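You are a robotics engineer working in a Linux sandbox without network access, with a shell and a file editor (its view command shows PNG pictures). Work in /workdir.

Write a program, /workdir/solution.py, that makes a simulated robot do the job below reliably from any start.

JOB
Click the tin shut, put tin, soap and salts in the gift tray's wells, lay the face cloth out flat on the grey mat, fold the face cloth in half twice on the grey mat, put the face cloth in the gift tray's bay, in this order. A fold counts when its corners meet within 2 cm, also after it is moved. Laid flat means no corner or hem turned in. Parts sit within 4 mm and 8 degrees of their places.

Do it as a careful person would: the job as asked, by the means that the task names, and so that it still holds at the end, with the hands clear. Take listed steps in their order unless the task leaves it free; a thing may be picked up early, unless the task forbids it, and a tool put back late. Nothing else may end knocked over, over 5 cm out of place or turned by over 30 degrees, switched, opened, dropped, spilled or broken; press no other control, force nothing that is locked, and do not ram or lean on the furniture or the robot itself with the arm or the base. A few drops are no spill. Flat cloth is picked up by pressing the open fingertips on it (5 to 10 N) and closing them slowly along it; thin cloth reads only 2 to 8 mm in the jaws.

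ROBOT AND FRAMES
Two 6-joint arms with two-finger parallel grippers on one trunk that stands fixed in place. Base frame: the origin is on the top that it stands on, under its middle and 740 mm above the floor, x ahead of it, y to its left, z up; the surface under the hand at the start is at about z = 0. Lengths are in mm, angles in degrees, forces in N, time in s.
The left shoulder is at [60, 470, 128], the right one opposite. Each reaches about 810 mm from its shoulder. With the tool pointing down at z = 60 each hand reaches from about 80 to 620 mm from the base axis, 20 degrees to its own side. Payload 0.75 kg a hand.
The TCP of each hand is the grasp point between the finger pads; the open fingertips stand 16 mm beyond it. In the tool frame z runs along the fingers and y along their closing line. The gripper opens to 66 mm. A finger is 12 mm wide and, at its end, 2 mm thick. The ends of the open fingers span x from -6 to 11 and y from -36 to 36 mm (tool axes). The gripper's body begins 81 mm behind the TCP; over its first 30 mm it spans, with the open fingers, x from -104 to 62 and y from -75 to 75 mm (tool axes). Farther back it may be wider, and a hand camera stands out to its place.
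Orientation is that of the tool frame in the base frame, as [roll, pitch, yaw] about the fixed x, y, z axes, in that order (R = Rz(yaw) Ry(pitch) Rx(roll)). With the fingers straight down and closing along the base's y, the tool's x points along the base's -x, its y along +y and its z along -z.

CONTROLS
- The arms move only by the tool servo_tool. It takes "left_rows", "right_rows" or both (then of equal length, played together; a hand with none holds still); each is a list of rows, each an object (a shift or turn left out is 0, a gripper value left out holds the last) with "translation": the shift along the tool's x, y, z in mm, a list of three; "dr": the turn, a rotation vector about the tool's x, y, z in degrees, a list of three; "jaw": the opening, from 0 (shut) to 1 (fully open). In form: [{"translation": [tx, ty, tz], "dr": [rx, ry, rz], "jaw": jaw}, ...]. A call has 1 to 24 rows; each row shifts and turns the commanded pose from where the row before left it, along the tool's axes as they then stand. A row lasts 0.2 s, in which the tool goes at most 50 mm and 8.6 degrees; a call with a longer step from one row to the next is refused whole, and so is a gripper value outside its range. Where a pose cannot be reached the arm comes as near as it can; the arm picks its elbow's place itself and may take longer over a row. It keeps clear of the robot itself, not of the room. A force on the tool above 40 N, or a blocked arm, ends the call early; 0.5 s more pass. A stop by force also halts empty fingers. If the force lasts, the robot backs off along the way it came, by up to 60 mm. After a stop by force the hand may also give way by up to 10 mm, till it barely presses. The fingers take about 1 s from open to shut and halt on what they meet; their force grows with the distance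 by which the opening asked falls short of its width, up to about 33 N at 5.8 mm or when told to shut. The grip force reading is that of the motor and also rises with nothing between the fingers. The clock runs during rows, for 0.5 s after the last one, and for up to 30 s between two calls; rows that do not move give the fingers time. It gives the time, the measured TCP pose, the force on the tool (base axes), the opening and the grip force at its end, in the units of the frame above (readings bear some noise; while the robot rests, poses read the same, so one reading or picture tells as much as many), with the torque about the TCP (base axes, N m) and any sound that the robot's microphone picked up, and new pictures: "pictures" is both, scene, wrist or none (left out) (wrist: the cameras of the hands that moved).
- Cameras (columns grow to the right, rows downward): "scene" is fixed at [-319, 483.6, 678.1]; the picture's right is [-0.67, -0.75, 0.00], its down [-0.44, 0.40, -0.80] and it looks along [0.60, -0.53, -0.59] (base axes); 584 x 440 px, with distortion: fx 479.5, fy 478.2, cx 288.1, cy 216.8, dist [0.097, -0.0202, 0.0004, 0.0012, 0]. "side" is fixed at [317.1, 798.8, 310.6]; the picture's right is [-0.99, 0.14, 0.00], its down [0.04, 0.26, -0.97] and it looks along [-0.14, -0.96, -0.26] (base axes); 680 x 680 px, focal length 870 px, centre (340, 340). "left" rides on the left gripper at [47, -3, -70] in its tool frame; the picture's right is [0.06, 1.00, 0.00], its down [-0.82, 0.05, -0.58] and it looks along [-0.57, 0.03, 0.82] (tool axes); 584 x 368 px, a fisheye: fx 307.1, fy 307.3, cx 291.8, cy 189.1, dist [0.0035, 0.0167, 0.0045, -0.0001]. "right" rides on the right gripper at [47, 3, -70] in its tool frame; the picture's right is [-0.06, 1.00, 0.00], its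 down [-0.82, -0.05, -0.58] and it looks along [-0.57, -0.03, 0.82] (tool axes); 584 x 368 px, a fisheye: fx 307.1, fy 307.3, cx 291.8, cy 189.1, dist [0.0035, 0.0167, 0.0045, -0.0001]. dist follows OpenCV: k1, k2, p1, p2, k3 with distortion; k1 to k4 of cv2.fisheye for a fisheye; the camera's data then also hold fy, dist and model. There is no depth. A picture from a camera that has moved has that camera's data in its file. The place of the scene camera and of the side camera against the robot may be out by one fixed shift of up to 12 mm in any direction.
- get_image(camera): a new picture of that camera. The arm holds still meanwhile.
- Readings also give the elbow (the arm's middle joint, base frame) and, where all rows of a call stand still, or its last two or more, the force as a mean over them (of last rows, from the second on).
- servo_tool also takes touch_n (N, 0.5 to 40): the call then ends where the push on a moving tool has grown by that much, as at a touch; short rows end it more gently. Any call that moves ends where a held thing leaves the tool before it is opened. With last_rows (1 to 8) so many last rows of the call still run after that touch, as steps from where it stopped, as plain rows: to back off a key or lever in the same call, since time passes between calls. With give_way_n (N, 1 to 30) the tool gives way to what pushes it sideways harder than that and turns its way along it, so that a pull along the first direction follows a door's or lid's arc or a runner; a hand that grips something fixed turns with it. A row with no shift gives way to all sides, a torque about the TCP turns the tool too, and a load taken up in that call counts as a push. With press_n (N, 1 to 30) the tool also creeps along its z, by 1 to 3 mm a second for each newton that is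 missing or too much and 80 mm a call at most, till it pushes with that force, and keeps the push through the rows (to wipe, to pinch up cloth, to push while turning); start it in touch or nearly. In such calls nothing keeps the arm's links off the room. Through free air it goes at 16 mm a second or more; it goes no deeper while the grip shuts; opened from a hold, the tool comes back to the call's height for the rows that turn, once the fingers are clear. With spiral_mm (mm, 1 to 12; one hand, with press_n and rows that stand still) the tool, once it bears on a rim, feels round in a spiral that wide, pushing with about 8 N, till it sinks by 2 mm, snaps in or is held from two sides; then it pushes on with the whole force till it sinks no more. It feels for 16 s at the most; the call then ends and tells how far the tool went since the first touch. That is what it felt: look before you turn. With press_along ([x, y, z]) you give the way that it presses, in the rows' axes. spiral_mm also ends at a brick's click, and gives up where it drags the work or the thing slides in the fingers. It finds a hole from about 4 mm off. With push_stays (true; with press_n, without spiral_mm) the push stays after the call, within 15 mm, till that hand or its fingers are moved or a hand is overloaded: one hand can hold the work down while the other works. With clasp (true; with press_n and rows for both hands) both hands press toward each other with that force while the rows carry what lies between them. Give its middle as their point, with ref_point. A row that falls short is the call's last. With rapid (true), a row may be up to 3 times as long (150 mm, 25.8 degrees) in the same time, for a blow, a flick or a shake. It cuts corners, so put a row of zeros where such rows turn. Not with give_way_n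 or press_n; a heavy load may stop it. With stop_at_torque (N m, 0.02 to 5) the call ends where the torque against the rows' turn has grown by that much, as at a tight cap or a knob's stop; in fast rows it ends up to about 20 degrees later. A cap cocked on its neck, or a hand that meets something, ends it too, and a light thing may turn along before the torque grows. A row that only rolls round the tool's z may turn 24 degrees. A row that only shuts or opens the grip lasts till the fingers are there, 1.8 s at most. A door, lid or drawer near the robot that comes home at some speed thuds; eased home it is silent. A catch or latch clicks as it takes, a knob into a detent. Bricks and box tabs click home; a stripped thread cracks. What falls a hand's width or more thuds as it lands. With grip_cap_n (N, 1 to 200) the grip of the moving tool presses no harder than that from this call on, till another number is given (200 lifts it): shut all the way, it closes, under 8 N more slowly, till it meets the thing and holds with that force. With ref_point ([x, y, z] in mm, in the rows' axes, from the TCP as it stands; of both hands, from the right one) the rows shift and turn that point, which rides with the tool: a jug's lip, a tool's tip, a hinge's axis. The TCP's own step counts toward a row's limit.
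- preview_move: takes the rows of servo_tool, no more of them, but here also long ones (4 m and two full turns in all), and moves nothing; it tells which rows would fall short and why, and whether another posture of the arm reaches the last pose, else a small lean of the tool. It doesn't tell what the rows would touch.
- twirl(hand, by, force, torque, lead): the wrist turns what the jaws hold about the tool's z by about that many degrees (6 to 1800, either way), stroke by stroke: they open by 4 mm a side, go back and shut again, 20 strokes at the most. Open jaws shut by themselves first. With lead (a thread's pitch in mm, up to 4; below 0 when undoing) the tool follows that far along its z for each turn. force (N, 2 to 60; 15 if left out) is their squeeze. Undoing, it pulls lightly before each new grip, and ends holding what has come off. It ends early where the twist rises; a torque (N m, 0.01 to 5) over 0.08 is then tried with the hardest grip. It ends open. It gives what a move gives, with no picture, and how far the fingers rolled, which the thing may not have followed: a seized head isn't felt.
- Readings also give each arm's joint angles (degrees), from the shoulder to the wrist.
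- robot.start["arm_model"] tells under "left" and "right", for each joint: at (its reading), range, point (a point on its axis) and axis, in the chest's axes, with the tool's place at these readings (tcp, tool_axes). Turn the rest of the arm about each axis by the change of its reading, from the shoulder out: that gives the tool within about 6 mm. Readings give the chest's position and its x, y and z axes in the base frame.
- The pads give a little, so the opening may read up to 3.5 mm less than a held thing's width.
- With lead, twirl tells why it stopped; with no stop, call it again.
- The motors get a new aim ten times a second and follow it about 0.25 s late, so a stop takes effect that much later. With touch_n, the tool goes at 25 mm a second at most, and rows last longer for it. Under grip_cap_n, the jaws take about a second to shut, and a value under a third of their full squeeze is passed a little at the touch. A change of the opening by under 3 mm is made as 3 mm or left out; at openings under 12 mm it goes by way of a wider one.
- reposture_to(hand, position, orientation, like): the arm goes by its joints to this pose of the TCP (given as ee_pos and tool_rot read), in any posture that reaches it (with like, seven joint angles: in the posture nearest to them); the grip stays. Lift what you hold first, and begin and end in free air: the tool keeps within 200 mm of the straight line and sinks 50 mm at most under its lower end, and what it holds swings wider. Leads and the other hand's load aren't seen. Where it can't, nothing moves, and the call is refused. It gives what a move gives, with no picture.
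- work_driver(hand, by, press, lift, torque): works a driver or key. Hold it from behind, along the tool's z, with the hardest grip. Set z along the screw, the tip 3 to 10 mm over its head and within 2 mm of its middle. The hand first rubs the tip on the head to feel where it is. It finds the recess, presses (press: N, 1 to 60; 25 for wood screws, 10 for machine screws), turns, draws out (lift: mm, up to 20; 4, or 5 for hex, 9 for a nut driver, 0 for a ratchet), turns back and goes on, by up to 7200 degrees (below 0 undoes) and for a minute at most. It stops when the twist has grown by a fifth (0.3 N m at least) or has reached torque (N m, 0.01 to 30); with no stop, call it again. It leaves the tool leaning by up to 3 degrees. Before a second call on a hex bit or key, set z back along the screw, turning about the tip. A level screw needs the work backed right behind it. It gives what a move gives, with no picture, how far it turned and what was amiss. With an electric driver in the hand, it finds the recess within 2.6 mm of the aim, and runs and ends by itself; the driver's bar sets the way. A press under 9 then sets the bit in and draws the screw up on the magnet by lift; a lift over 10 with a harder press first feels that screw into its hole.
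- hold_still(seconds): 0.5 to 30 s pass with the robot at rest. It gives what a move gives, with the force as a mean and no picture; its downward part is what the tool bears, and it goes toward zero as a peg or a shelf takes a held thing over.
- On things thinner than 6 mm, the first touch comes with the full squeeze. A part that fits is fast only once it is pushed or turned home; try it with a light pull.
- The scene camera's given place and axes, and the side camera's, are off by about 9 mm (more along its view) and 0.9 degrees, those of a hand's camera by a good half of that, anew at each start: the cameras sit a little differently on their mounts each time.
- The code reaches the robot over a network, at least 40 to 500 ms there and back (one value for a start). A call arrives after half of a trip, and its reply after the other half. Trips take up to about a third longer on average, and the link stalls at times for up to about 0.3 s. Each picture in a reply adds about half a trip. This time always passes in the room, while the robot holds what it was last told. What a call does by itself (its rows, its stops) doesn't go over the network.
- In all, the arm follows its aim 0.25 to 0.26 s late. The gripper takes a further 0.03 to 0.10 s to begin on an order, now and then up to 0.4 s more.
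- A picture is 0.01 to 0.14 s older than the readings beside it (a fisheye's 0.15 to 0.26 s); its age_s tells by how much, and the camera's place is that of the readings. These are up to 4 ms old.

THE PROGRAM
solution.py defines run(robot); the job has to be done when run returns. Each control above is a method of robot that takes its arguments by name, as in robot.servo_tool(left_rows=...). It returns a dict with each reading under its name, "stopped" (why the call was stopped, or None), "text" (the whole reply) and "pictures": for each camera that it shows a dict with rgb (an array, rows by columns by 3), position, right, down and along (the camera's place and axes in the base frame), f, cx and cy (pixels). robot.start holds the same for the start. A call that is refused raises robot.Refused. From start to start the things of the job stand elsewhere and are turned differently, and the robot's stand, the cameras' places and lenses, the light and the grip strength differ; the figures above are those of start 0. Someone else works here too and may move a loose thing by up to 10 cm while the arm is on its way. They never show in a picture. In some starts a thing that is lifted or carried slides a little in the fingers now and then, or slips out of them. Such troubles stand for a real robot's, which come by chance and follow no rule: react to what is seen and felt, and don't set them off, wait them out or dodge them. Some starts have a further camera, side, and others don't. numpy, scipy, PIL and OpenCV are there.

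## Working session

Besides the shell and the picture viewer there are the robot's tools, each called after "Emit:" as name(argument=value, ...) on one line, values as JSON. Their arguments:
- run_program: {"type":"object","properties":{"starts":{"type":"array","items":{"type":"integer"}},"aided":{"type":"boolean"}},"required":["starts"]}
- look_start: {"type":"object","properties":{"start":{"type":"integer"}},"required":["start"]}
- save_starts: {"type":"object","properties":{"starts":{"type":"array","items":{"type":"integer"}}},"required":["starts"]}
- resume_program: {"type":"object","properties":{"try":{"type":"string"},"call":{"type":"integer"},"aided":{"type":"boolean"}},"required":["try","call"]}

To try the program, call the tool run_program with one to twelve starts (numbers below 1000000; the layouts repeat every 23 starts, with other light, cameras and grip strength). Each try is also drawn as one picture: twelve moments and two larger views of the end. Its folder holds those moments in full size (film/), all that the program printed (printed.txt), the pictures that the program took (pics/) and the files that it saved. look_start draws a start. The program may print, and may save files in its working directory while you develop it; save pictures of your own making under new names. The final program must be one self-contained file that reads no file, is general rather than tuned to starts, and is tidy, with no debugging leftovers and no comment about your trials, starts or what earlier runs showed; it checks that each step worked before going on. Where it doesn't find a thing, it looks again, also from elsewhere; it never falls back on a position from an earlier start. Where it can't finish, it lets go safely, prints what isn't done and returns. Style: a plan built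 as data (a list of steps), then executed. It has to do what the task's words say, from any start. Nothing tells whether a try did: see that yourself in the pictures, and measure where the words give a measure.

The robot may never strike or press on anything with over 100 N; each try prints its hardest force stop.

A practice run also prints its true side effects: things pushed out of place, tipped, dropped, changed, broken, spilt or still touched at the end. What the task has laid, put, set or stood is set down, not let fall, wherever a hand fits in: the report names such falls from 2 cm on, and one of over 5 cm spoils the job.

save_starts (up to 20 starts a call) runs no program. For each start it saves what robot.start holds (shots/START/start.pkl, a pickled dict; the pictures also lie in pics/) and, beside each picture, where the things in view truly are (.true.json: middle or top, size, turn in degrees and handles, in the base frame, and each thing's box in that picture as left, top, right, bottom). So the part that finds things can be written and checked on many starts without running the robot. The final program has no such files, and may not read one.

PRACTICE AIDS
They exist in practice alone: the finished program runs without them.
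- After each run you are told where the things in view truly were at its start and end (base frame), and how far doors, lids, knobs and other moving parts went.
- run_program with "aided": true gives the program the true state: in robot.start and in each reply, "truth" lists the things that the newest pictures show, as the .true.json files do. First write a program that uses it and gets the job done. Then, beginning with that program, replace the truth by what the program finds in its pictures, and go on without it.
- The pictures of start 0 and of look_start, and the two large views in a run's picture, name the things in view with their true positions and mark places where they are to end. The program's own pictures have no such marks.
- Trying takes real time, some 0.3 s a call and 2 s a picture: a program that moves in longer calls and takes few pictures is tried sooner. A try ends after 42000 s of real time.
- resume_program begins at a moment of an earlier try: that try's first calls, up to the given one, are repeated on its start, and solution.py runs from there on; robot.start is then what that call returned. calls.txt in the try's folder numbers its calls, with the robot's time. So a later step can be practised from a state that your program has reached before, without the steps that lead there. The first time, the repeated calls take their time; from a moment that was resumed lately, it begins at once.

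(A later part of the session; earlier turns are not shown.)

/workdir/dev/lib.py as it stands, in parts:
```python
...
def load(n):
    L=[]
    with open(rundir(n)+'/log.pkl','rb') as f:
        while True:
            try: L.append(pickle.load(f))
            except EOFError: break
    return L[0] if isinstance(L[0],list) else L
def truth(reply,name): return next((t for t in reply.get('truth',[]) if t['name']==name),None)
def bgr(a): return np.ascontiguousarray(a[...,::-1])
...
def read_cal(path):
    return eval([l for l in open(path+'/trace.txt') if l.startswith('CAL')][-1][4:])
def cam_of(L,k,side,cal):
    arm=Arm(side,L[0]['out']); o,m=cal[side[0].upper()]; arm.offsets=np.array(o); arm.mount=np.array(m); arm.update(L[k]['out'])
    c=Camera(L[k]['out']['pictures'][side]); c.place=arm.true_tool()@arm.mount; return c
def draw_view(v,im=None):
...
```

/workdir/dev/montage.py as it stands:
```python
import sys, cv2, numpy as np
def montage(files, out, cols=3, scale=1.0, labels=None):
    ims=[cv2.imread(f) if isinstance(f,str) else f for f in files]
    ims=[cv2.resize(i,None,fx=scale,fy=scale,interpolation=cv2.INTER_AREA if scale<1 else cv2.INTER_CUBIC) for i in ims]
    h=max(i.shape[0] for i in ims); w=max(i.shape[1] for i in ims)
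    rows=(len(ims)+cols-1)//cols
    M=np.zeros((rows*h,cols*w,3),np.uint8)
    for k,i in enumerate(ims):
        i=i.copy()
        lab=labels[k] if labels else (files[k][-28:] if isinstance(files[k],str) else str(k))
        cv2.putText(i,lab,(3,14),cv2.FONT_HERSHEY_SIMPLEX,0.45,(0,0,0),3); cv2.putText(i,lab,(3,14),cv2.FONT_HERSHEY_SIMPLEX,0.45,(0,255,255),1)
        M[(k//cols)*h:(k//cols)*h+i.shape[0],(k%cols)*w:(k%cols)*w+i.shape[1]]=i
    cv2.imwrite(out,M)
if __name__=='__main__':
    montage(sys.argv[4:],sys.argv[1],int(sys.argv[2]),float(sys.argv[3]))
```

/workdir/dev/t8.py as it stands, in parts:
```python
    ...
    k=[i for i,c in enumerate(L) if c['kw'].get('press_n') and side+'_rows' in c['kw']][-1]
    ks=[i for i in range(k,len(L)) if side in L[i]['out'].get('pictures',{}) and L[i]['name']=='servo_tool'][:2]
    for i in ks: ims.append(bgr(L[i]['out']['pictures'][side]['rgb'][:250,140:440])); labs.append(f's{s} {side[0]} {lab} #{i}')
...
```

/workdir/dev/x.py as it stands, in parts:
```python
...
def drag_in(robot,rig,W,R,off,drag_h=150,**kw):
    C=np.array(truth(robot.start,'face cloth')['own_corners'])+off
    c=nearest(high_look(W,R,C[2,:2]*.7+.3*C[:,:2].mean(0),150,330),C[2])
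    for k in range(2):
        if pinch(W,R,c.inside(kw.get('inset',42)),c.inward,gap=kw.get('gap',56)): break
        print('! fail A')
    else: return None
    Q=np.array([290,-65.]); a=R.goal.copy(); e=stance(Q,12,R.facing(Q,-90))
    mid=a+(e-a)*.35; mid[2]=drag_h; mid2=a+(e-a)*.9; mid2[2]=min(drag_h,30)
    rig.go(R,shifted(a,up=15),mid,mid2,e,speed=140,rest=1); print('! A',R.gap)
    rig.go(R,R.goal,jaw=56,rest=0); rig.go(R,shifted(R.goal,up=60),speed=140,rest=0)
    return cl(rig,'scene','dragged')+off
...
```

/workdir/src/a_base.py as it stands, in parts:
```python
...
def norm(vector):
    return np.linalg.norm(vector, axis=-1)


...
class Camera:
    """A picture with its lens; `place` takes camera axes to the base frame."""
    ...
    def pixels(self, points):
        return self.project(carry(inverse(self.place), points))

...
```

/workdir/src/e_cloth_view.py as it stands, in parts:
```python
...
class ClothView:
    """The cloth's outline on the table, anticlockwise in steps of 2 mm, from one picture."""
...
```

Emit:
run_program(starts=[1,2,3,4,5,6,10,12,0,7,9,11], aided=true)

```text
start 1: the program ran to its end; ended at 157 s after 59 calls; force stops 0; side effects: none; picture: runs/008_start1/film.png
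truly, at the start (base frame, mm): scrub tin middle [242.0, 87.0, 23.0], turned 88.0 degrees; soap bar middle [340.0, 181.0, 20.0], turned 80.0 degrees; bath salt tube middle [244.0, 187.0, 37.0], turned 88.0 degrees; tin lid middle [339.0, 85.0, 12.0], turned 88.0 degrees; face cloth middle [306.0, -437.0, 22.0], its own corners [[272.0, -508.0, 3.0], [355.0, -454.0, 3.0], [352.0, -302.0, 3.0], [209.0, -481.0, 4.0]], 33% lying open; grey mat top [185.0, -110.0, 0.0], turned 90.0 degrees; gift tray's bay top [297.0, 135.0, 6.0], turned 88.0 degrees; gift tray middle [256.0, 136.0, 12.0], turned 88.0 degrees; cotton bud pot middle [675.0, -380.0, 48.0], turned -75.0 degrees
truly, at the end (base frame, mm): scrub tin middle [242.0, 87.0, 23.0], turned 88.0 degrees; soap bar middle [340.0, 181.0, 20.0], turned 80.0 degrees; bath salt tube middle [244.0, 187.0, 37.0], turned 88.0 degrees; tin lid middle [339.0, 85.0, 12.0], turned 88.0 degrees; face cloth middle [272.0, -276.0, 18.0], its own corners [[255.0, -196.0, 3.0], [239.0, -334.0, 3.0], [373.0, -203.0, 3.0], [227.0, -240.0, 3.0]], 31% lying open; grey mat top [185.0, -110.0, 0.0], turned 90.0 degrees; gift tray's bay top [297.0, 135.0, 6.0], turned 88.0 degrees; gift tray middle [256.0, 136.0, 12.0], turned 88.0 degrees; cotton bud pot middle [675.0, -380.0, 48.0], turned -75.0 degrees; jar candle middle [665.0, -500.0, 45.0], turned -100.0 degrees
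wall 1017 s | ! A 4.6 / ! gaps 4.8 3.2 / ! sides [ 44. 212. 274. 249.] / ! area 49147 True / ! fold (0, 16, 0, 110) meet [135. 128.  -1.] [ -6. -12.  12.] / ! f2 gap 8.6 / ! fold2 (70, 10) [[16.0, 138.0, 0.0], [0.0, 0.0, 0.0], [134.0, 131.0, 0.0], [-12.0, 94.0, 0.0]]

start 2: the program ran to its end; ended at 46 s after 12 calls; force stops 0; side effects: none; picture: runs/008_start2/film.png
truly, at the start (base frame, mm): scrub tin middle [237.0, 245.0, 23.0], turned 31.0 degrees; soap bar middle [369.0, 215.0, 20.0], turned 23.0 degrees; bath salt tube middle [321.0, 298.0, 37.0], turned 31.0 degrees; tin lid middle [289.0, 163.0, 12.0], turned 31.0 degrees; face cloth middle [350.0, -418.0, 20.0], its own corners [[304.0, -480.0, 3.0], [399.0, -447.0, 3.0], [419.0, -292.0, 3.0], [246.0, -448.0, 4.0]], 35% lying open; grey mat top [185.0, -110.0, 0.0], turned 90.0 degrees; gift tray's bay top [307.0, 225.0, 6.0], turned 31.0 degrees; gift tray middle [286.0, 260.0, 12.0], turned 31.0 degrees
truly, at the end (base frame, mm): scrub tin middle [237.0, 245.0, 23.0], turned 31.0 degrees; soap bar middle [369.0, 215.0, 20.0], turned 23.0 degrees; bath salt tube middle [321.0, 298.0, 37.0], turned 31.0 degrees; tin lid middle [289.0, 163.0, 12.0], turned 31.0 degrees; face cloth middle [318.0, -219.0, 15.0], its own corners [[311.0, -364.0, 3.0], [365.0, -232.0, 3.0], [265.0, -36.0, 16.0], [251.0, -225.0, 6.0]], 36% lying open; grey mat top [185.0, -110.0, 0.0], turned 90.0 degrees; gift tray's bay top [307.0, 225.0, 6.0], turned 31.0 degrees; gift tray middle [286.0, 260.0, 12.0], turned 31.0 degrees; cotton bud pot middle [675.0, -380.0, 48.0], turned -75.0 degrees
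wall 234 s | ! A 4.6 / ! corner not seen

start 3: the program ran to its end; ended at 142 s after 58 calls; force stops 0; side effects: none; picture: runs/008_start3/film.png
truly, at the start (base frame, mm): scrub tin middle [267.0, 243.0, 23.0], turned -96.0 degrees; soap bar middle [164.0, 155.0, 20.0], turned -104.0 degrees; bath salt tube middle [259.0, 143.0, 37.0], turned -96.0 degrees; tin lid middle [170.0, 250.0, 12.0], turned -96.0 degrees; face cloth middle [283.0, -552.0, 21.0], its own corners [[271.0, -627.0, 5.0], [336.0, -551.0, 3.0], [284.0, -411.0, 3.0], [194.0, -623.0, 4.0]], 34% lying open; grey mat top [185.0, -210.0, 0.0], turned 90.0 degrees; gift tray's bay top [209.0, 198.0, 6.0], turned -96.0 degrees; gift tray middle [250.0, 194.0, 12.0], turned -96.0 degrees
truly, at the end (base frame, mm): scrub tin middle [267.0, 243.0, 23.0], turned -96.0 degrees; soap bar middle [164.0, 155.0, 20.0], turned -104.0 degrees; bath salt tube middle [259.0, 143.0, 37.0], turned -96.0 degrees; tin lid middle [170.0, 250.0, 12.0], turned -96.0 degrees; face cloth middle [317.0, -41.0, 22.0], its own corners [[237.0, -4.0, 23.0], [347.0, -10.0, 3.0], [319.0, -14.0, 14.0], [232.0, -73.0, 26.0]], 20% lying open; grey mat top [185.0, -210.0, 0.0], turned 90.0 degrees; gift tray's bay top [209.0, 198.0, 6.0], turned -96.0 degrees; gift tray middle [250.0, 194.0, 12.0], turned -96.0 degrees
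wall 883 s | ! A 4.9 / ! gaps 4.1 6.5 / ! sides [267. 276. 211. 258.] / ! area 68528 True / ! fold (15, 10, 10, 110) meet [-28. -11.  17.] [-1. -7.  9.] / ! f2 gap 9.5 / ! fold2 (45, 14) [[-110.0, 6.0, 20.0], [0.0, 0.0, 0.0], [-28.0, -4.0, 11.0], [-115.0, -63.0, 23.0]]

start 4: the program ran to its end; ended at 152 s after 49 calls; force stops 0; side effects: face cloth is still touched; picture: runs/008_start4/film.png
truly, at the start (base frame, mm): scrub tin middle [204.0, 263.0, 23.0], turned -86.0 degrees; soap bar middle [117.0, 158.0, 20.0], turned -94.0 degrees; bath salt tube middle [213.0, 163.0, 37.0], turned -86.0 degrees; tin lid middle [108.0, 254.0, 12.0], turned -86.0 degrees; face cloth middle [310.0, -505.0, 20.0], its own corners [[286.0, -575.0, 4.0], [364.0, -515.0, 3.0], [335.0, -363.0, 3.0], [205.0, -560.0, 4.0]], 35% lying open; grey mat top [185.0, -210.0, 0.0], turned 90.0 degrees; gift tray's bay top [155.0, 209.0, 6.0], turned -86.0 degrees; gift tray middle [196.0, 212.0, 12.0], turned -86.0 degrees; cotton bud pot middle [675.0, -480.0, 48.0], turned -75.0 degrees
truly, at the end (base frame, mm): scrub tin middle [204.0, 263.0, 23.0], turned -86.0 degrees; soap bar middle [117.0, 158.0, 20.0], turned -94.0 degrees; bath salt tube middle [213.0, 163.0, 37.0], turned -86.0 degrees; tin lid middle [108.0, 254.0, 12.0], turned -86.0 degrees; face cloth middle [271.0, -248.0, 14.0], its own corners [[367.0, -327.0, 3.0], [281.0, -223.0, 2.0], [188.0, -80.0, 3.0], [263.0, -313.0, 4.0]], 35% lying open; grey mat top [185.0, -210.0, 0.0], turned 90.0 degrees; gift tray's bay top [155.0, 209.0, 6.0], turned -86.0 degrees; gift tray middle [196.0, 212.0, 12.0], turned -86.0 degrees; cotton bud pot middle [675.0, -480.0, 48.0], turned -75.0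 degrees
wall 1089 s | ! A 4.4 / ! gaps 4.6 8.4 / ! sides [119.  96. 229. 245.] / ! area 30191 False / ! unreachable left [ 219.1 -245.1   83.   -24.6  -26.5    4.4] / ! unreachable left [ 235.3 -260.    55.8  -26.3  -29.4    5.9] / ! unreachable left [ 240.9 -265.2   22.   -26.9  -30.4    6.4] / ! unreachable left [ 267.  -247.    72.   -26.9  -30.4    6.4] / ! fold (30, 10, 10, 90) meet [-91. 146.   1.] [-82.   5.   0.] / ! fail fold2 pinch

start 5: the program ran to its end; ended at 165 s after 59 calls; force stops 0; side effects: none; picture: runs/008_start5/film.png
truly, at the start (base frame, mm): scrub tin middle [288.0, 172.0, 23.0], turned 105.0 degrees; soap bar middle [354.0, 290.0, 20.0], turned 97.0 degrees; bath salt tube middle [261.0, 268.0, 37.0], turned 105.0 degrees; tin lid middle [381.0, 198.0, 12.0], turned 105.0 degrees; face cloth middle [271.0, -333.0, 21.0], its own corners [[260.0, -407.0, 5.0], [327.0, -338.0, 3.0], [285.0, -192.0, 3.0], [179.0, -399.0, 5.0]], 35% lying open; grey mat top [185.0, -60.0, 0.0], turned 90.0 degrees; gift tray's bay top [327.0, 233.0, 6.0], turned 105.0 degrees; gift tray middle [287.0, 223.0, 12.0], turned 105.0 degrees; cotton bud pot middle [675.0, -330.0, 48.0], turned -75.0 degrees
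truly, at the end (base frame, mm): scrub tin middle [288.0, 172.0, 23.0], turned 105.0 degrees; soap bar middle [354.0, 290.0, 20.0], turned 97.0 degrees; bath salt tube middle [261.0, 268.0, 37.0], turned 105.0 degrees; tin lid middle [381.0, 198.0, 12.0], turned 105.0 degrees; face cloth middle [354.0, -58.0, 16.0], its own corners [[282.0, -41.0, 9.0], [396.0, -22.0, 3.0], [480.0, -46.0, 5.0], [287.0, -127.0, 4.0]], 30% lying open; grey mat top [185.0, -60.0, 0.0], turned 90.0 degrees; gift tray's bay top [327.0, 233.0, 6.0], turned 105.0 degrees; gift tray middle [287.0, 223.0, 12.0], turned 105.0 degrees
wall 973 s | ! A 4.8 / ! gaps 4.0 8.6 / ! sides [271. 278. 273. 269.] / ! area 73710 False / ! fold (0, 10, 20, 110) meet [ 24. -19.  39.] [-8. -2. 13.] / ! f2 gap 8.6 / ! fold2 (70, 10) [[-114.0, -19.0, 6.0], [0.0, 0.0, 0.0], [84.0, -24.0, 2.0], [-109.0, -105.0, 1.0]]

start 6: the program ran to its end; ended at 146 s after 59 calls; force stops 0; side effects: none; picture: runs/008_start6/film.png
truly, at the start (base frame, mm): scrub tin middle [285.0, 184.0, 23.0], turned -172.0 degrees; soap bar middle [176.0, 264.0, 20.0], turned 180.0 degrees; bath salt tube middle [186.0, 169.0, 37.0], turned -172.0 degrees; tin lid middle [270.0, 280.0, 12.0], turned -172.0 degrees; face cloth middle [277.0, -406.0, 22.0], its own corners [[249.0, -476.0, 6.0], [329.0, -418.0, 3.0], [301.0, -267.0, 3.0], [179.0, -457.0, 4.0]], 33% lying open; grey mat top [185.0, -110.0, 0.0], turned 90.0 degrees; gift tray's bay top [229.0, 230.0, 6.0], turned -172.0 degrees; gift tray middle [234.0, 189.0, 12.0], turned -172.0 degrees; cotton bud pot middle [675.0, -380.0, 48.0], turned -75.0 degrees
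truly, at the end (base frame, mm): scrub tin middle [285.0, 184.0, 23.0], turned -172.0 degrees; soap bar middle [176.0, 264.0, 20.0], turned 180.0 degrees; bath salt tube middle [186.0, 169.0, 37.0], turned -172.0 degrees; tin lid middle [270.0, 280.0, 12.0], turned -172.0 degrees; face cloth middle [333.0, -27.0, 22.0], its own corners [[301.0, -46.0, 31.0], [386.0, -27.0, 3.0], [390.0, -17.0, 12.0], [262.0, 12.0, 30.0]], 21% lying open; grey mat top [185.0, -110.0, 0.0], turned 90.0 degrees; gift tray's bay top [229.0, 230.0, 6.0], turned -172.0 degrees; gift tray middle [234.0, 189.0, 12.0], turned -172.0 degrees
wall 910 s | ! A 4.8 / ! gaps 3.9 6.7 / ! sides [218. 263. 272. 253.] / ! area 70245 False / ! fold (30, 16, 20, 125) meet [ 5.  0. 23.] [-44.  -2.  22.] / ! f2 gap 11.5 / ! fold2 (26, 10) [[-85.0, -19.0, 28.0], [0.0, 0.0, 0.0], [4.0, 10.0, 9.0], [-124.0, 39.0, 27.0]]

start 10: the program ran to its end; ended at 166 s after 59 calls; force stops 0; side effects: none; picture: runs/008_start10/film.png
truly, at the start (base frame, mm): scrub tin middle [221.0, 225.0, 23.0], turned -8.0 degrees; soap bar middle [304.0, 118.0, 20.0], turned -16.0 degrees; bath salt tube middle [320.0, 213.0, 37.0], turned -8.0 degrees; tin lid middle [209.0, 129.0, 12.0], turned -8.0 degrees; face cloth middle [302.0, -391.0, 21.0], its own corners [[282.0, -464.0, 8.0], [356.0, -397.0, 3.0], [315.0, -250.0, 3.0], [216.0, -455.0, 5.0]], 33% lying open; grey mat top [185.0, -110.0, 0.0], turned 90.0 degrees; gift tray's bay top [263.0, 166.0, 6.0], turned -8.0 degrees; gift tray middle [269.0, 206.0, 12.0], turned -8.0 degrees
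truly, at the end (base frame, mm): scrub tin middle [221.0, 225.0, 23.0], turned -8.0 degrees; soap bar middle [304.0, 118.0, 20.0], turned -16.0 degrees; bath salt tube middle [320.0, 213.0, 37.0], turned -8.0 degrees; tin lid middle [209.0, 129.0, 12.0], turned -8.0 degrees; face cloth middle [363.0, -57.0, 23.0], its own corners [[329.0, -69.0, 36.0], [411.0, -32.0, 3.0], [373.0, -31.0, 13.0], [318.0, -32.0, 65.0]], 18% lying open; grey mat top [185.0, -110.0, 0.0], turned 90.0 degrees; gift tray's bay top [263.0, 166.0, 6.0], turned -8.0 degrees; gift tray middle [269.0, 206.0, 12.0], turned -8.0 degrees
wall 1075 s | ! A 4.3 / ! gaps 5.4 6.6 / ! sides [263. 277. 269. 264.] / ! area 72622 False / ! fold (0, 16, 0, 110) meet [-43.  -7.  13.] [-33.  -2.  13.] / ! f2 gap 10.7 / ! fold2 (45, 14) [[-82.0, -37.0, 33.0], [0.0, 0.0, 0.0], [-38.0, 1.0, 10.0], [-93.0, 0.0, 62.0]]

start 12: the program ran to its end; ended at 42 s after 12 calls; force stops 0; side effects: none; picture: runs/008_start12/film.png
truly, at the start (base frame, mm): scrub tin middle [222.0, 262.0, 23.0], turned -75.0 degrees; soap bar middle [156.0, 144.0, 20.0], turned -83.0 degrees; bath salt tube middle [249.0, 166.0, 37.0], turned -75.0 degrees; tin lid middle [129.0, 236.0, 12.0], turned -75.0 degrees; face cloth middle [309.0, -542.0, 23.0], its own corners [[299.0, -616.0, 5.0], [359.0, -537.0, 3.0], [291.0, -402.0, 3.0], [231.0, -619.0, 4.0]], 32% lying open; grey mat top [185.0, -210.0, 0.0], turned 90.0 degrees; gift tray's bay top [183.0, 201.0, 6.0], turned -75.0 degrees; gift tray middle [223.0, 211.0, 12.0], turned -75.0 degrees
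truly, at the end (base frame, mm): scrub tin middle [222.0, 262.0, 23.0], turned -75.0 degrees; soap bar middle [156.0, 144.0, 20.0], turned -83.0 degrees; bath salt tube middle [249.0, 166.0, 37.0], turned -75.0 degrees; tin lid middle [129.0, 236.0, 12.0], turned -75.0 degrees; face cloth middle [280.0, -233.0, 10.0], its own corners [[262.0, -422.0, 3.0], [337.0, -249.0, 3.0], [283.0, -30.0, 3.0], [216.0, -245.0, 4.0]], 53% lying open; grey mat top [185.0, -210.0, 0.0], turned 90.0 degrees; gift tray's bay top [183.0, 201.0, 6.0], turned -75.0 degrees; gift tray middle [223.0, 211.0, 12.0], turned -75.0 degrees
wall 207 s | ! A 4.5 / ! corner not seen

start 0: the program ran to its end; ended at 142 s after 58 calls; force stops 0; side effects: none; picture: runs/008_start0/film.png
truly, at the start (base frame, mm): scrub tin middle [314.0, 137.0, 23.0], turned 147.0 degrees; soap bar middle [282.0, 269.0, 20.0], turned 139.0 degrees; bath salt tube middle [228.0, 189.0, 37.0], turned 147.0 degrees; tin lid middle [364.0, 220.0, 12.0], turned 147.0 degrees; face cloth middle [283.0, -546.0, 22.0], its own corners [[252.0, -615.0, 6.0], [335.0, -558.0, 3.0], [316.0, -409.0, 3.0], [188.0, -594.0, 5.0]], 33% lying open; grey mat top [185.0, -160.0, 0.0], turned 90.0 degrees; gift tray's bay top [300.0, 209.0, 6.0], turned 147.0 degrees; gift tray middle [278.0, 174.0, 12.0], turned 147.0 degrees
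truly, at the end (base frame, mm): scrub tin middle [314.0, 137.0, 23.0], turned 147.0 degrees; soap bar middle [282.0, 269.0, 20.0], turned 139.0 degrees; bath salt tube middle [228.0, 189.0, 37.0], turned 147.0 degrees; tin lid middle [364.0, 220.0, 12.0], turned 147.0 degrees; face cloth middle [347.0, -62.0, 21.0], its own corners [[289.0, -59.0, 19.0], [389.0, -24.0, 3.0], [385.0, -30.0, 15.0], [285.0, -45.0, 34.0]], 19% lying open; grey mat top [185.0, -160.0, 0.0], turned 90.0 degrees; gift tray's bay top [300.0, 209.0, 6.0], turned 147.0 degrees; gift tray middle [278.0, 174.0, 12.0], turned 147.0 degrees
wall 899 s | ! A 4.6 / ! gaps 4.9 4.9 / ! sides [266. 279. 274. 262.] / ! area 74620 False / ! fold (15, 10, 10, 110) meet [ -9. -16.  17.] [-14. -11.  13.] / ! f2 gap 8.4 / ! fold2 (70, 10) [[-100.0, -35.0, 16.0], [0.0, 0.0, 0.0], [-4.0, -6.0, 12.0], [-104.0, -21.0, 31.0]]

start 7: the program ran to its end; ended at 40 s after 12 calls; force stops 0; side effects: none; picture: runs/008_start7/film.png
truly, at the start (base frame, mm): scrub tin middle [304.0, 177.0, 23.0], turned -175.0 degrees; soap bar middle [198.0, 263.0, 20.0], turned 177.0 degrees; bath salt tube middle [204.0, 167.0, 37.0], turned -175.0 degrees; tin lid middle [294.0, 274.0, 12.0], turned -175.0 degrees; face cloth middle [316.0, -575.0, 21.0], its own corners [[284.0, -648.0, 5.0], [366.0, -592.0, 3.0], [358.0, -439.0, 3.0], [210.0, -613.0, 5.0]], 34% lying open; grey mat top [185.0, -210.0, 0.0], turned 90.0 degrees; gift tray's bay top [250.0, 226.0, 6.0], turned -175.0 degrees; gift tray middle [253.0, 185.0, 12.0], turned -175.0 degrees
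truly, at the end (base frame, mm): scrub tin middle [304.0, 177.0, 23.0], turned -175.0 degrees; soap bar middle [198.0, 263.0, 20.0], turned 177.0 degrees; bath salt tube middle [204.0, 167.0, 37.0], turned -175.0 degrees; tin lid middle [294.0, 274.0, 12.0], turned -175.0 degrees; face cloth middle [301.0, -237.0, 10.0], its own corners [[279.0, -427.0, 3.0], [352.0, -244.0, 3.0], [298.0, -33.0, 13.0], [245.0, -248.0, 3.0]], 51% lying open; grey mat top [185.0, -210.0, 0.0], turned 90.0 degrees; gift tray's bay top [250.0, 226.0, 6.0], turned -175.0 degrees; gift tray middle [253.0, 185.0, 12.0], turned -175.0 degrees
wall 192 s | ! A 4.8 / ! corner not seen

start 9: the program ran to its end; ended at 39 s after 12 calls; force stops 0; side effects: none; picture: runs/008_start9/film.png
truly, at the start (base frame, mm): scrub tin middle [299.0, 244.0, 23.0], turned -136.0 degrees; soap bar middle [163.0, 243.0, 20.0], turned -144.0 degrees; bath salt tube middle [229.0, 173.0, 37.0], turned -136.0 degrees; tin lid middle [230.0, 312.0, 12.0], turned -136.0 degrees; face cloth middle [305.0, -537.0, 21.0], its own corners [[285.0, -610.0, 7.0], [361.0, -547.0, 3.0], [327.0, -397.0, 3.0], [213.0, -598.0, 4.0]], 34% lying open; grey mat top [185.0, -210.0, 0.0], turned 90.0 degrees; gift tray's bay top [226.0, 247.0, 6.0], turned -136.0 degrees; gift tray middle [255.0, 218.0, 12.0], turned -136.0 degrees
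truly, at the end (base frame, mm): scrub tin middle [299.0, 244.0, 23.0], turned -136.0 degrees; soap bar middle [163.0, 243.0, 20.0], turned -144.0 degrees; bath salt tube middle [229.0, 173.0, 37.0], turned -136.0 degrees; tin lid middle [230.0, 312.0, 12.0], turned -136.0 degrees; face cloth middle [292.0, -240.0, 9.0], its own corners [[296.0, -430.0, 3.0], [379.0, -261.0, 3.0], [291.0, -37.0, 19.0], [165.0, -270.0, 6.0]], 62% lying open; grey mat top [185.0, -210.0, 0.0], turned 90.0 degrees; gift tray's bay top [226.0, 247.0, 6.0], turned -136.0 degrees; gift tray middle [255.0, 218.0, 12.0], turned -136.0 degrees
wall 161 s | ! A 5.1 / ! corner not seen

start 11: the program ran to its end; ended at 143 s after 48 calls; force stops 0; side effects: face cloth is still touched; picture: runs/008_start11/film.png
truly, at the start (base frame, mm): scrub tin middle [231.0, 211.0, 23.0], turned -39.0 degrees; soap bar middle [249.0, 76.0, 20.0], turned -47.0 degrees; bath salt tube middle [311.0, 150.0, 37.0], turned -39.0 degrees; tin lid middle [172.0, 134.0, 12.0], turned -39.0 degrees; face cloth middle [285.0, -480.0, 23.0], its own corners [[284.0, -554.0, 6.0], [335.0, -471.0, 3.0], [251.0, -342.0, 3.0], [225.0, -564.0, 4.0]], 31% lying open; grey mat top [185.0, -210.0, 0.0], turned 90.0 degrees; gift tray's bay top [237.0, 138.0, 6.0], turned -39.0 degrees; gift tray middle [263.0, 170.0, 12.0], turned -39.0 degrees
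truly, at the end (base frame, mm): scrub tin middle [231.0, 211.0, 23.0], turned -39.0 degrees; soap bar middle [249.0, 76.0, 20.0], turned -47.0 degrees; bath salt tube middle [311.0, 150.0, 37.0], turned -39.0 degrees; tin lid middle [172.0, 134.0, 12.0], turned -39.0 degrees; face cloth middle [272.0, -188.0, 10.0], its own corners [[396.0, -229.0, 10.0], [392.0, -225.0, 4.0], [231.0, -13.0, 12.0], [299.0, -277.0, 3.0]], 43% lying open; grey mat top [185.0, -210.0, 0.0], turned 90.0 degrees; gift tray's bay top [237.0, 138.0, 6.0], turned -39.0 degrees; gift tray middle [263.0, 170.0, 12.0], turned -39.0 degrees; cotton bud pot middle [675.0, -480.0, 48.0], turned -75.0 degrees
wall 1005 s | ! A 4.7 / ! gaps 4.0 4.0 / ! sides [ 92.  15. 262. 271.] / ! area 34349 False / ! unreachable left [ 275.3 -251.7  107.9  -12.5  -26.8   -1.1] / ! unreachable left [ 295.6 -267.6   69.2  -14.3  -29.9   -0.3] / ! unreachable left [ 302.7 -273.2   22.   -14.9  -31.    -0. ] / ! unreachable left [ 324.4 -250.    72.   -14.9  -31.    -0. ] / ! fold (30, 16, 20, 125) meet [-179.  183.    5.] [-88. -65.  -6.] / ! fail fold2 pinch
```

```bash
cd /workdir && grep -v -e ^CAL -e corners -e chosen -e get_image runs/008_start0/trace.txt | tail -n 52 | cut -c1-170; cat > dev/stage.py <<'EOF'
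exec(open('/workdir/dev/lib.py').read())
# stage.py run starts cams cols scale [first_tag_index]: pictures (fixed cameras cropped round the cloth)
run=int(sys.argv[1]); ims=[];labs=[]
for s in sys.argv[2].split(','):
    L=load('/workdir/runs/%03d_start%s'%(run,s)); rng=[int(x) for x in sys.argv[6].split(':')] if len(sys.argv)>6 else [0,9999]
    rng=[r+len(L) if r<0 else r for r in rng]
    for i,c in enumerate(L):
        if not rng[0]<=i<=rng[1]: continue
        for n,pic in (c['out'].get('pictures') or {}).items():
            if n not in sys.argv[3].split(','): continue
            im=bgr(pic['rgb'])
            if n in('side','scene'):
                cam=Camera(pic); t=truth(c['out'],'face cloth'); p=np.array(t['centre'] if t else [250,-150,20.]); p[2]=max(p[2],40)
                u,v=cam.pixels(p); r=cam.focal[0]*200/norm(p-cam.place[:3,3])
                M=np.array([[190/r,0,190-u*190/r],[0,190/r,140-v*190/r]]); im=cv2.warpAffine(im,M,(380,280),flags=cv2.INTER_CUBIC)
            else: im=cv2.resize(im[:330,68:516],(380,280),interpolation=cv2.INTER_AREA)
            ims.append(im); labs.append('s%s #%d %s'%(s,i,n))
montage(ims,'/workdir/tmp/m1.png',int(sys.argv[4]),float(sys.argv[5]),labs); print(len(ims))
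EOF
python3 dev/stage.py 8 0 side,right,left 6 .8 20:99
```

```text
#17 t53.4 w271 L [278.5 -68.   65.3] F[ 1. -2.  2.] g60.0/0  
#18 t54.5 w284 L [280.  -66.9  29.4] F[ 1. -2.  3.] g60.0/0  
#19 t58.1 w325 L [266.3 -80.7  19.3] F[-0. -4. 13.] g6.5/13 ['left'] 
   pinch left 6.5 12.6 [267.8 -74.9   3.4 -45.7   0.6  -1.5] want [273.1 -65.9   8.  -44.7   0.    0. ]
#20 t62.0 w369 L [430.8 -86.7 271.7] F[-1.  1. -4.] g4.9/7 R [ 425.3 -268.3  300.2] F[-8. -4. -7.] g4.9/33  
   cloth hanging [[419, -326, 62], [462, -63, 44], [412, -90, 255], [409, -264, 287]] 0.21 297.0
! gaps 4.9 4.9
#22 t66.9 w430 L [128.2 -96.4  19.3] F[  4. -10.   7.] g4.9/8 R [ 109.  -271.6   28.7] F[0. 0. 4.] g4.9/33  
   cloth laid [[350, -329, 3], [373, -51, 3], [106, -90, 13], [89, -265, 16]] 0.84 26.0
   [129.  -96.1   3.4   2.    0.6  -9. ] [ 107.1 -261.3   13.6   -0.5   -0.2    9.9]
#24 t68.8 w448 L [117.7 -74.8  18.8] F[  2. -17.   8.] g58.9/0 R [ 108.3 -297.2   23.6] F[ 1.  6. -3.] g59.7/0  
#25 t70.2 w458 L [114.  -66.5  66.4] F[ 0. -4. -4.] g60.0/0 R [ 107.5 -302.5   89.8] F[-1.  1. -4.] g59.7/0  
#26 t73.8 w465 L [271.  418.8 228.3] F[ 1. -0. -4.] g60.0/0  
   cloth released [[356, -329, 3], [373, -51, 3], [99, -52, 5], [90, -314, 4]] 0.96 12.0
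! sides [266. 279. 274. 262.]
#28 t79.4 w475 R [ 270.9 -173.6  310. ] F[-4. -5. -5.] g65.4/0  
#29 t81.3 w480 R [ 309.5 -146.7  351.5] F[-5. -6. -7.] g65.4/0 ['right'] 
! area 74620 False
#30 t86.8 w491 R [ 142.2 -268.   129.6] F[2. 5. 2.] g59.7/0  
#31 t88.6 w496 R [ 107.3 -295.8   60.1] F[-0.  0.  3.] g59.7/0  
#32 t92.2 w502 L [119.8 -75.9  51.1] F[-1.  4.  2.] g60.0/0  
#33 t93.4 w508 L [120.  -77.9  19.7] F[ 1. -6. 12.] g59.7/0 R [ 107.6 -294.5   25.1] F[-1. -1.  3.] g59.7/0  
#34 t97.0 w544 L [ 121.1 -104.    19.9] F[-1. 14. 10.] g9.5/31 R [ 110.3 -268.8   19.5] F[ 0. -6. 11.] g4.6/33 ['right', 'left'] 
   pinch right 4.6 33.3 [ 107.8 -260.5    2.9   -2.6   -0.3    0.1] want [ 107.3 -258.3    8.    -2.6    0.     0. ]
   pinch left 9.5 31.3 [ 122.2 -101.2    4.2   -0.2    0.3    0.4] want [ 113.  -103.9    8.    -0.9    0.     0. ]
#35 t100.2 w583 L [252.9 -98.8 121.8] F[-5. 10. -2.] g8.4/26 R [ 230.3 -274.4  136.4] F[-4. -3. -1.] g4.2/33 ['right', 'left'] 
   cloth mid [[358, -328, 3], [368, -50, 3], [230, -100, 108], [215, -269, 121]] 0.5 146.0
#37 t103.5 w621 L [377.  -99.8  25. ] F[-10.  13.   2.] g8.4/27 R [ 361.  -277.1   39. ] F[-1. -0.  3.] g4.2/33 ['right', 'left'] 
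   cloth down [[358, -328, 3], [373, -52, 3], [354, -102, 12], [344, -274, 24]] 0.43 49.0
   [ 374.7 -102.1    9.7   -1.3   -5.5  -25. ] [ 358.9 -270.3   20.8   -1.3  -15.     7.7] 8.4 4.2
#39 t105.5 w650 L [370.5 -81.3  34.2] F[  6. -13.  10.] g58.9/0 R [ 359.  -304.5   31.5] F[ 7.  3. -2.] g60.4/0 ['right', 'left'] 
   cloth open [[368, -291, 3], [364, -12, 3], [347, -59, 11], [354, -303, 17]] 0.44 32.0
#41 t107.0 w669 L [391.  -71.8  72.3] F[-10.  13.  -1.] g60.0/0 R [ 373.  -304.7   78.4] F[ 0.  1. -5.] g60.4/0  
#42 t110.3 w687 L [275.7 416.  229. ] F[ 5. -2.  2.] g60.0/0  
#43 t115.8 w700 R [ 367.9 -192.9  252.6] F[-3. -3. -4.] g66.1/0  
#44 t117.8 w706 R [ 367.4 -169.9  283.4] F[-5. -6. -5.] g66.1/0 ['right'] 
   cloth folded [[368, -285, 3], [364, -6, 3], [355, -22, 20], [354, -296, 16]] 0.45 23.0
! fold (15, 10, 10, 110) meet [ -9. -16.  17.] [-14. -11.  13.]
#47 t122.0 w717 R [ 294.8 -269.3   67.2] F[-0. -1.  3.] g66.1/0  
#48 t123.1 w721 R [ 295.4 -269.    32.2] F[1. 1. 4.] g66.1/0  
#49 t127.5 w767 R [ 300.4 -269.1   21.2] F[ 4.  0. 12.] g8.4/22 ['right'] 
   pinch right 8.4 21.8 [ 305.2 -265.3    4.1   91.2    0.7    0.3] want [ 302.6 -267.8   14.    90.8    0.     0. ]
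! f2 gap 8.4
#50 t130.6 w799 R [ 296.9 -145.5  135.9] F[-5. -6. -2.] g7.2/18 ['right'] 
   cloth mid2 [[271, -170, 70], [367, -14, 3], [356, -29, 20], [264, -202, 66]] 0.27 146.0
#52 t133.9 w840 R [299.9 -18.7  40.9] F[ -5. -14.   4.] g7.2/18 ['right'] 
   cloth down2 [[274, -68, 17], [366, -14, 3], [364, -20, 15], [267, -57, 26]] 0.18 55.0
#54 t135.8 w869 R [300.3 -18.6  40.5] F[ 4. 10.  2.] g59.7/0  
#55 t137.3 w885 R [296.   -4.9  80. ] F[ 4. 10. -2.] g60.0/0  
#56 t141.7 w896 R [354.6 -46.5 219.5] F[ 7. 12.  4.] g65.7/0 ['right'] 
   cloth folded2 [[289, -59, 19], [389, -24, 3], [385, -30, 15], [285, -45, 34]] 0.19 55.0
! fold2 (70, 10) [[-100.0, -35.0, 16.0], [0.0, 0.0, 0.0], [-4.0, -6.0, 12.0], [-104.0, -21.0, 31.0]]
23
```

View /workdir/tmp/m1.png

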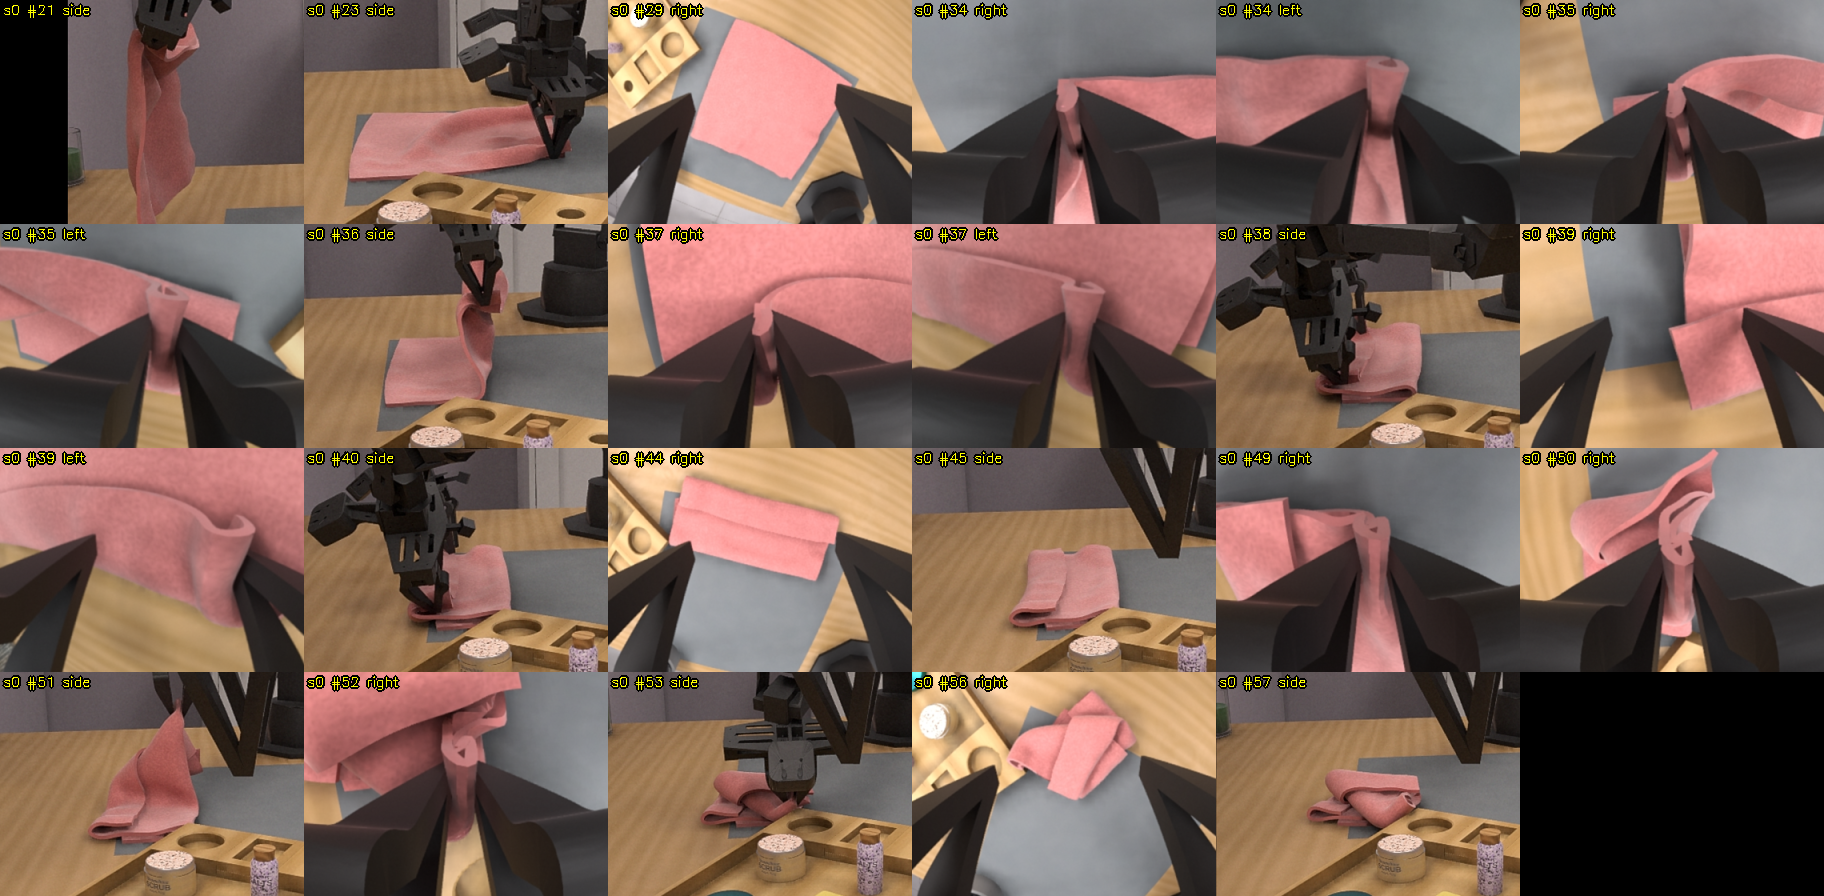

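```bash
cd /workdir && cat > dev/t9.py <<'EOF'
exec(open('/workdir/dev/lib.py').read())
ims=[];labs=[]
run=int(sys.argv[1])
for s in sys.argv[2].split(','):
    p='/workdir/runs/%03d_start%s'%(run,s); L=load(p); cal=read_cal(p); off=np.r_[np.array(cal['mat'])[:2,3]-truth(L[0]['out'],'grey mat')['top'][:2],0]
    ks=[i for i,c in enumerate(L) if c['name']=='servo_tool' and 'right' in c['out'].get('pictures',{}) and c['out']['right_ee_pos'][2]>170 and c['out']['right_finger_gap']>50]
    for j in map(int,sys.argv[3].split(',')):
        if j>=len(ks): ims.append(np.zeros((330,400,3),np.uint8)); labs.append(''); continue
        k=ks[j]; cam=cam_of(L,k,'right',cal); v=ClothView(cam); im=draw_view(v); t=truth(L[k]['out'],'face cloth')
        if t:
            for n,q in enumerate(cam.pixels(np.array(t['own_corners'])+off)): cv2.circle(im,tuple(np.round(q).astype(int)),3,(0,255,255),1); cv2.putText(im,str(n),tuple(np.round(q+[4,12]).astype(int)),0,.45,(0,255,255),1)
        ims.append(im[:330,92:492]); labs.append(f's{s} #{k} {t and t["lies_open"]}')
montage(ims,'/workdir/tmp/m1.png',int(sys.argv[4]),float(sys.argv[5]),labs)
EOF
python3 dev/t9.py 8 1,4,11,3,6,5,10,0,2,12,7,9 1,2 6 .75
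```

```text
(no output)
```

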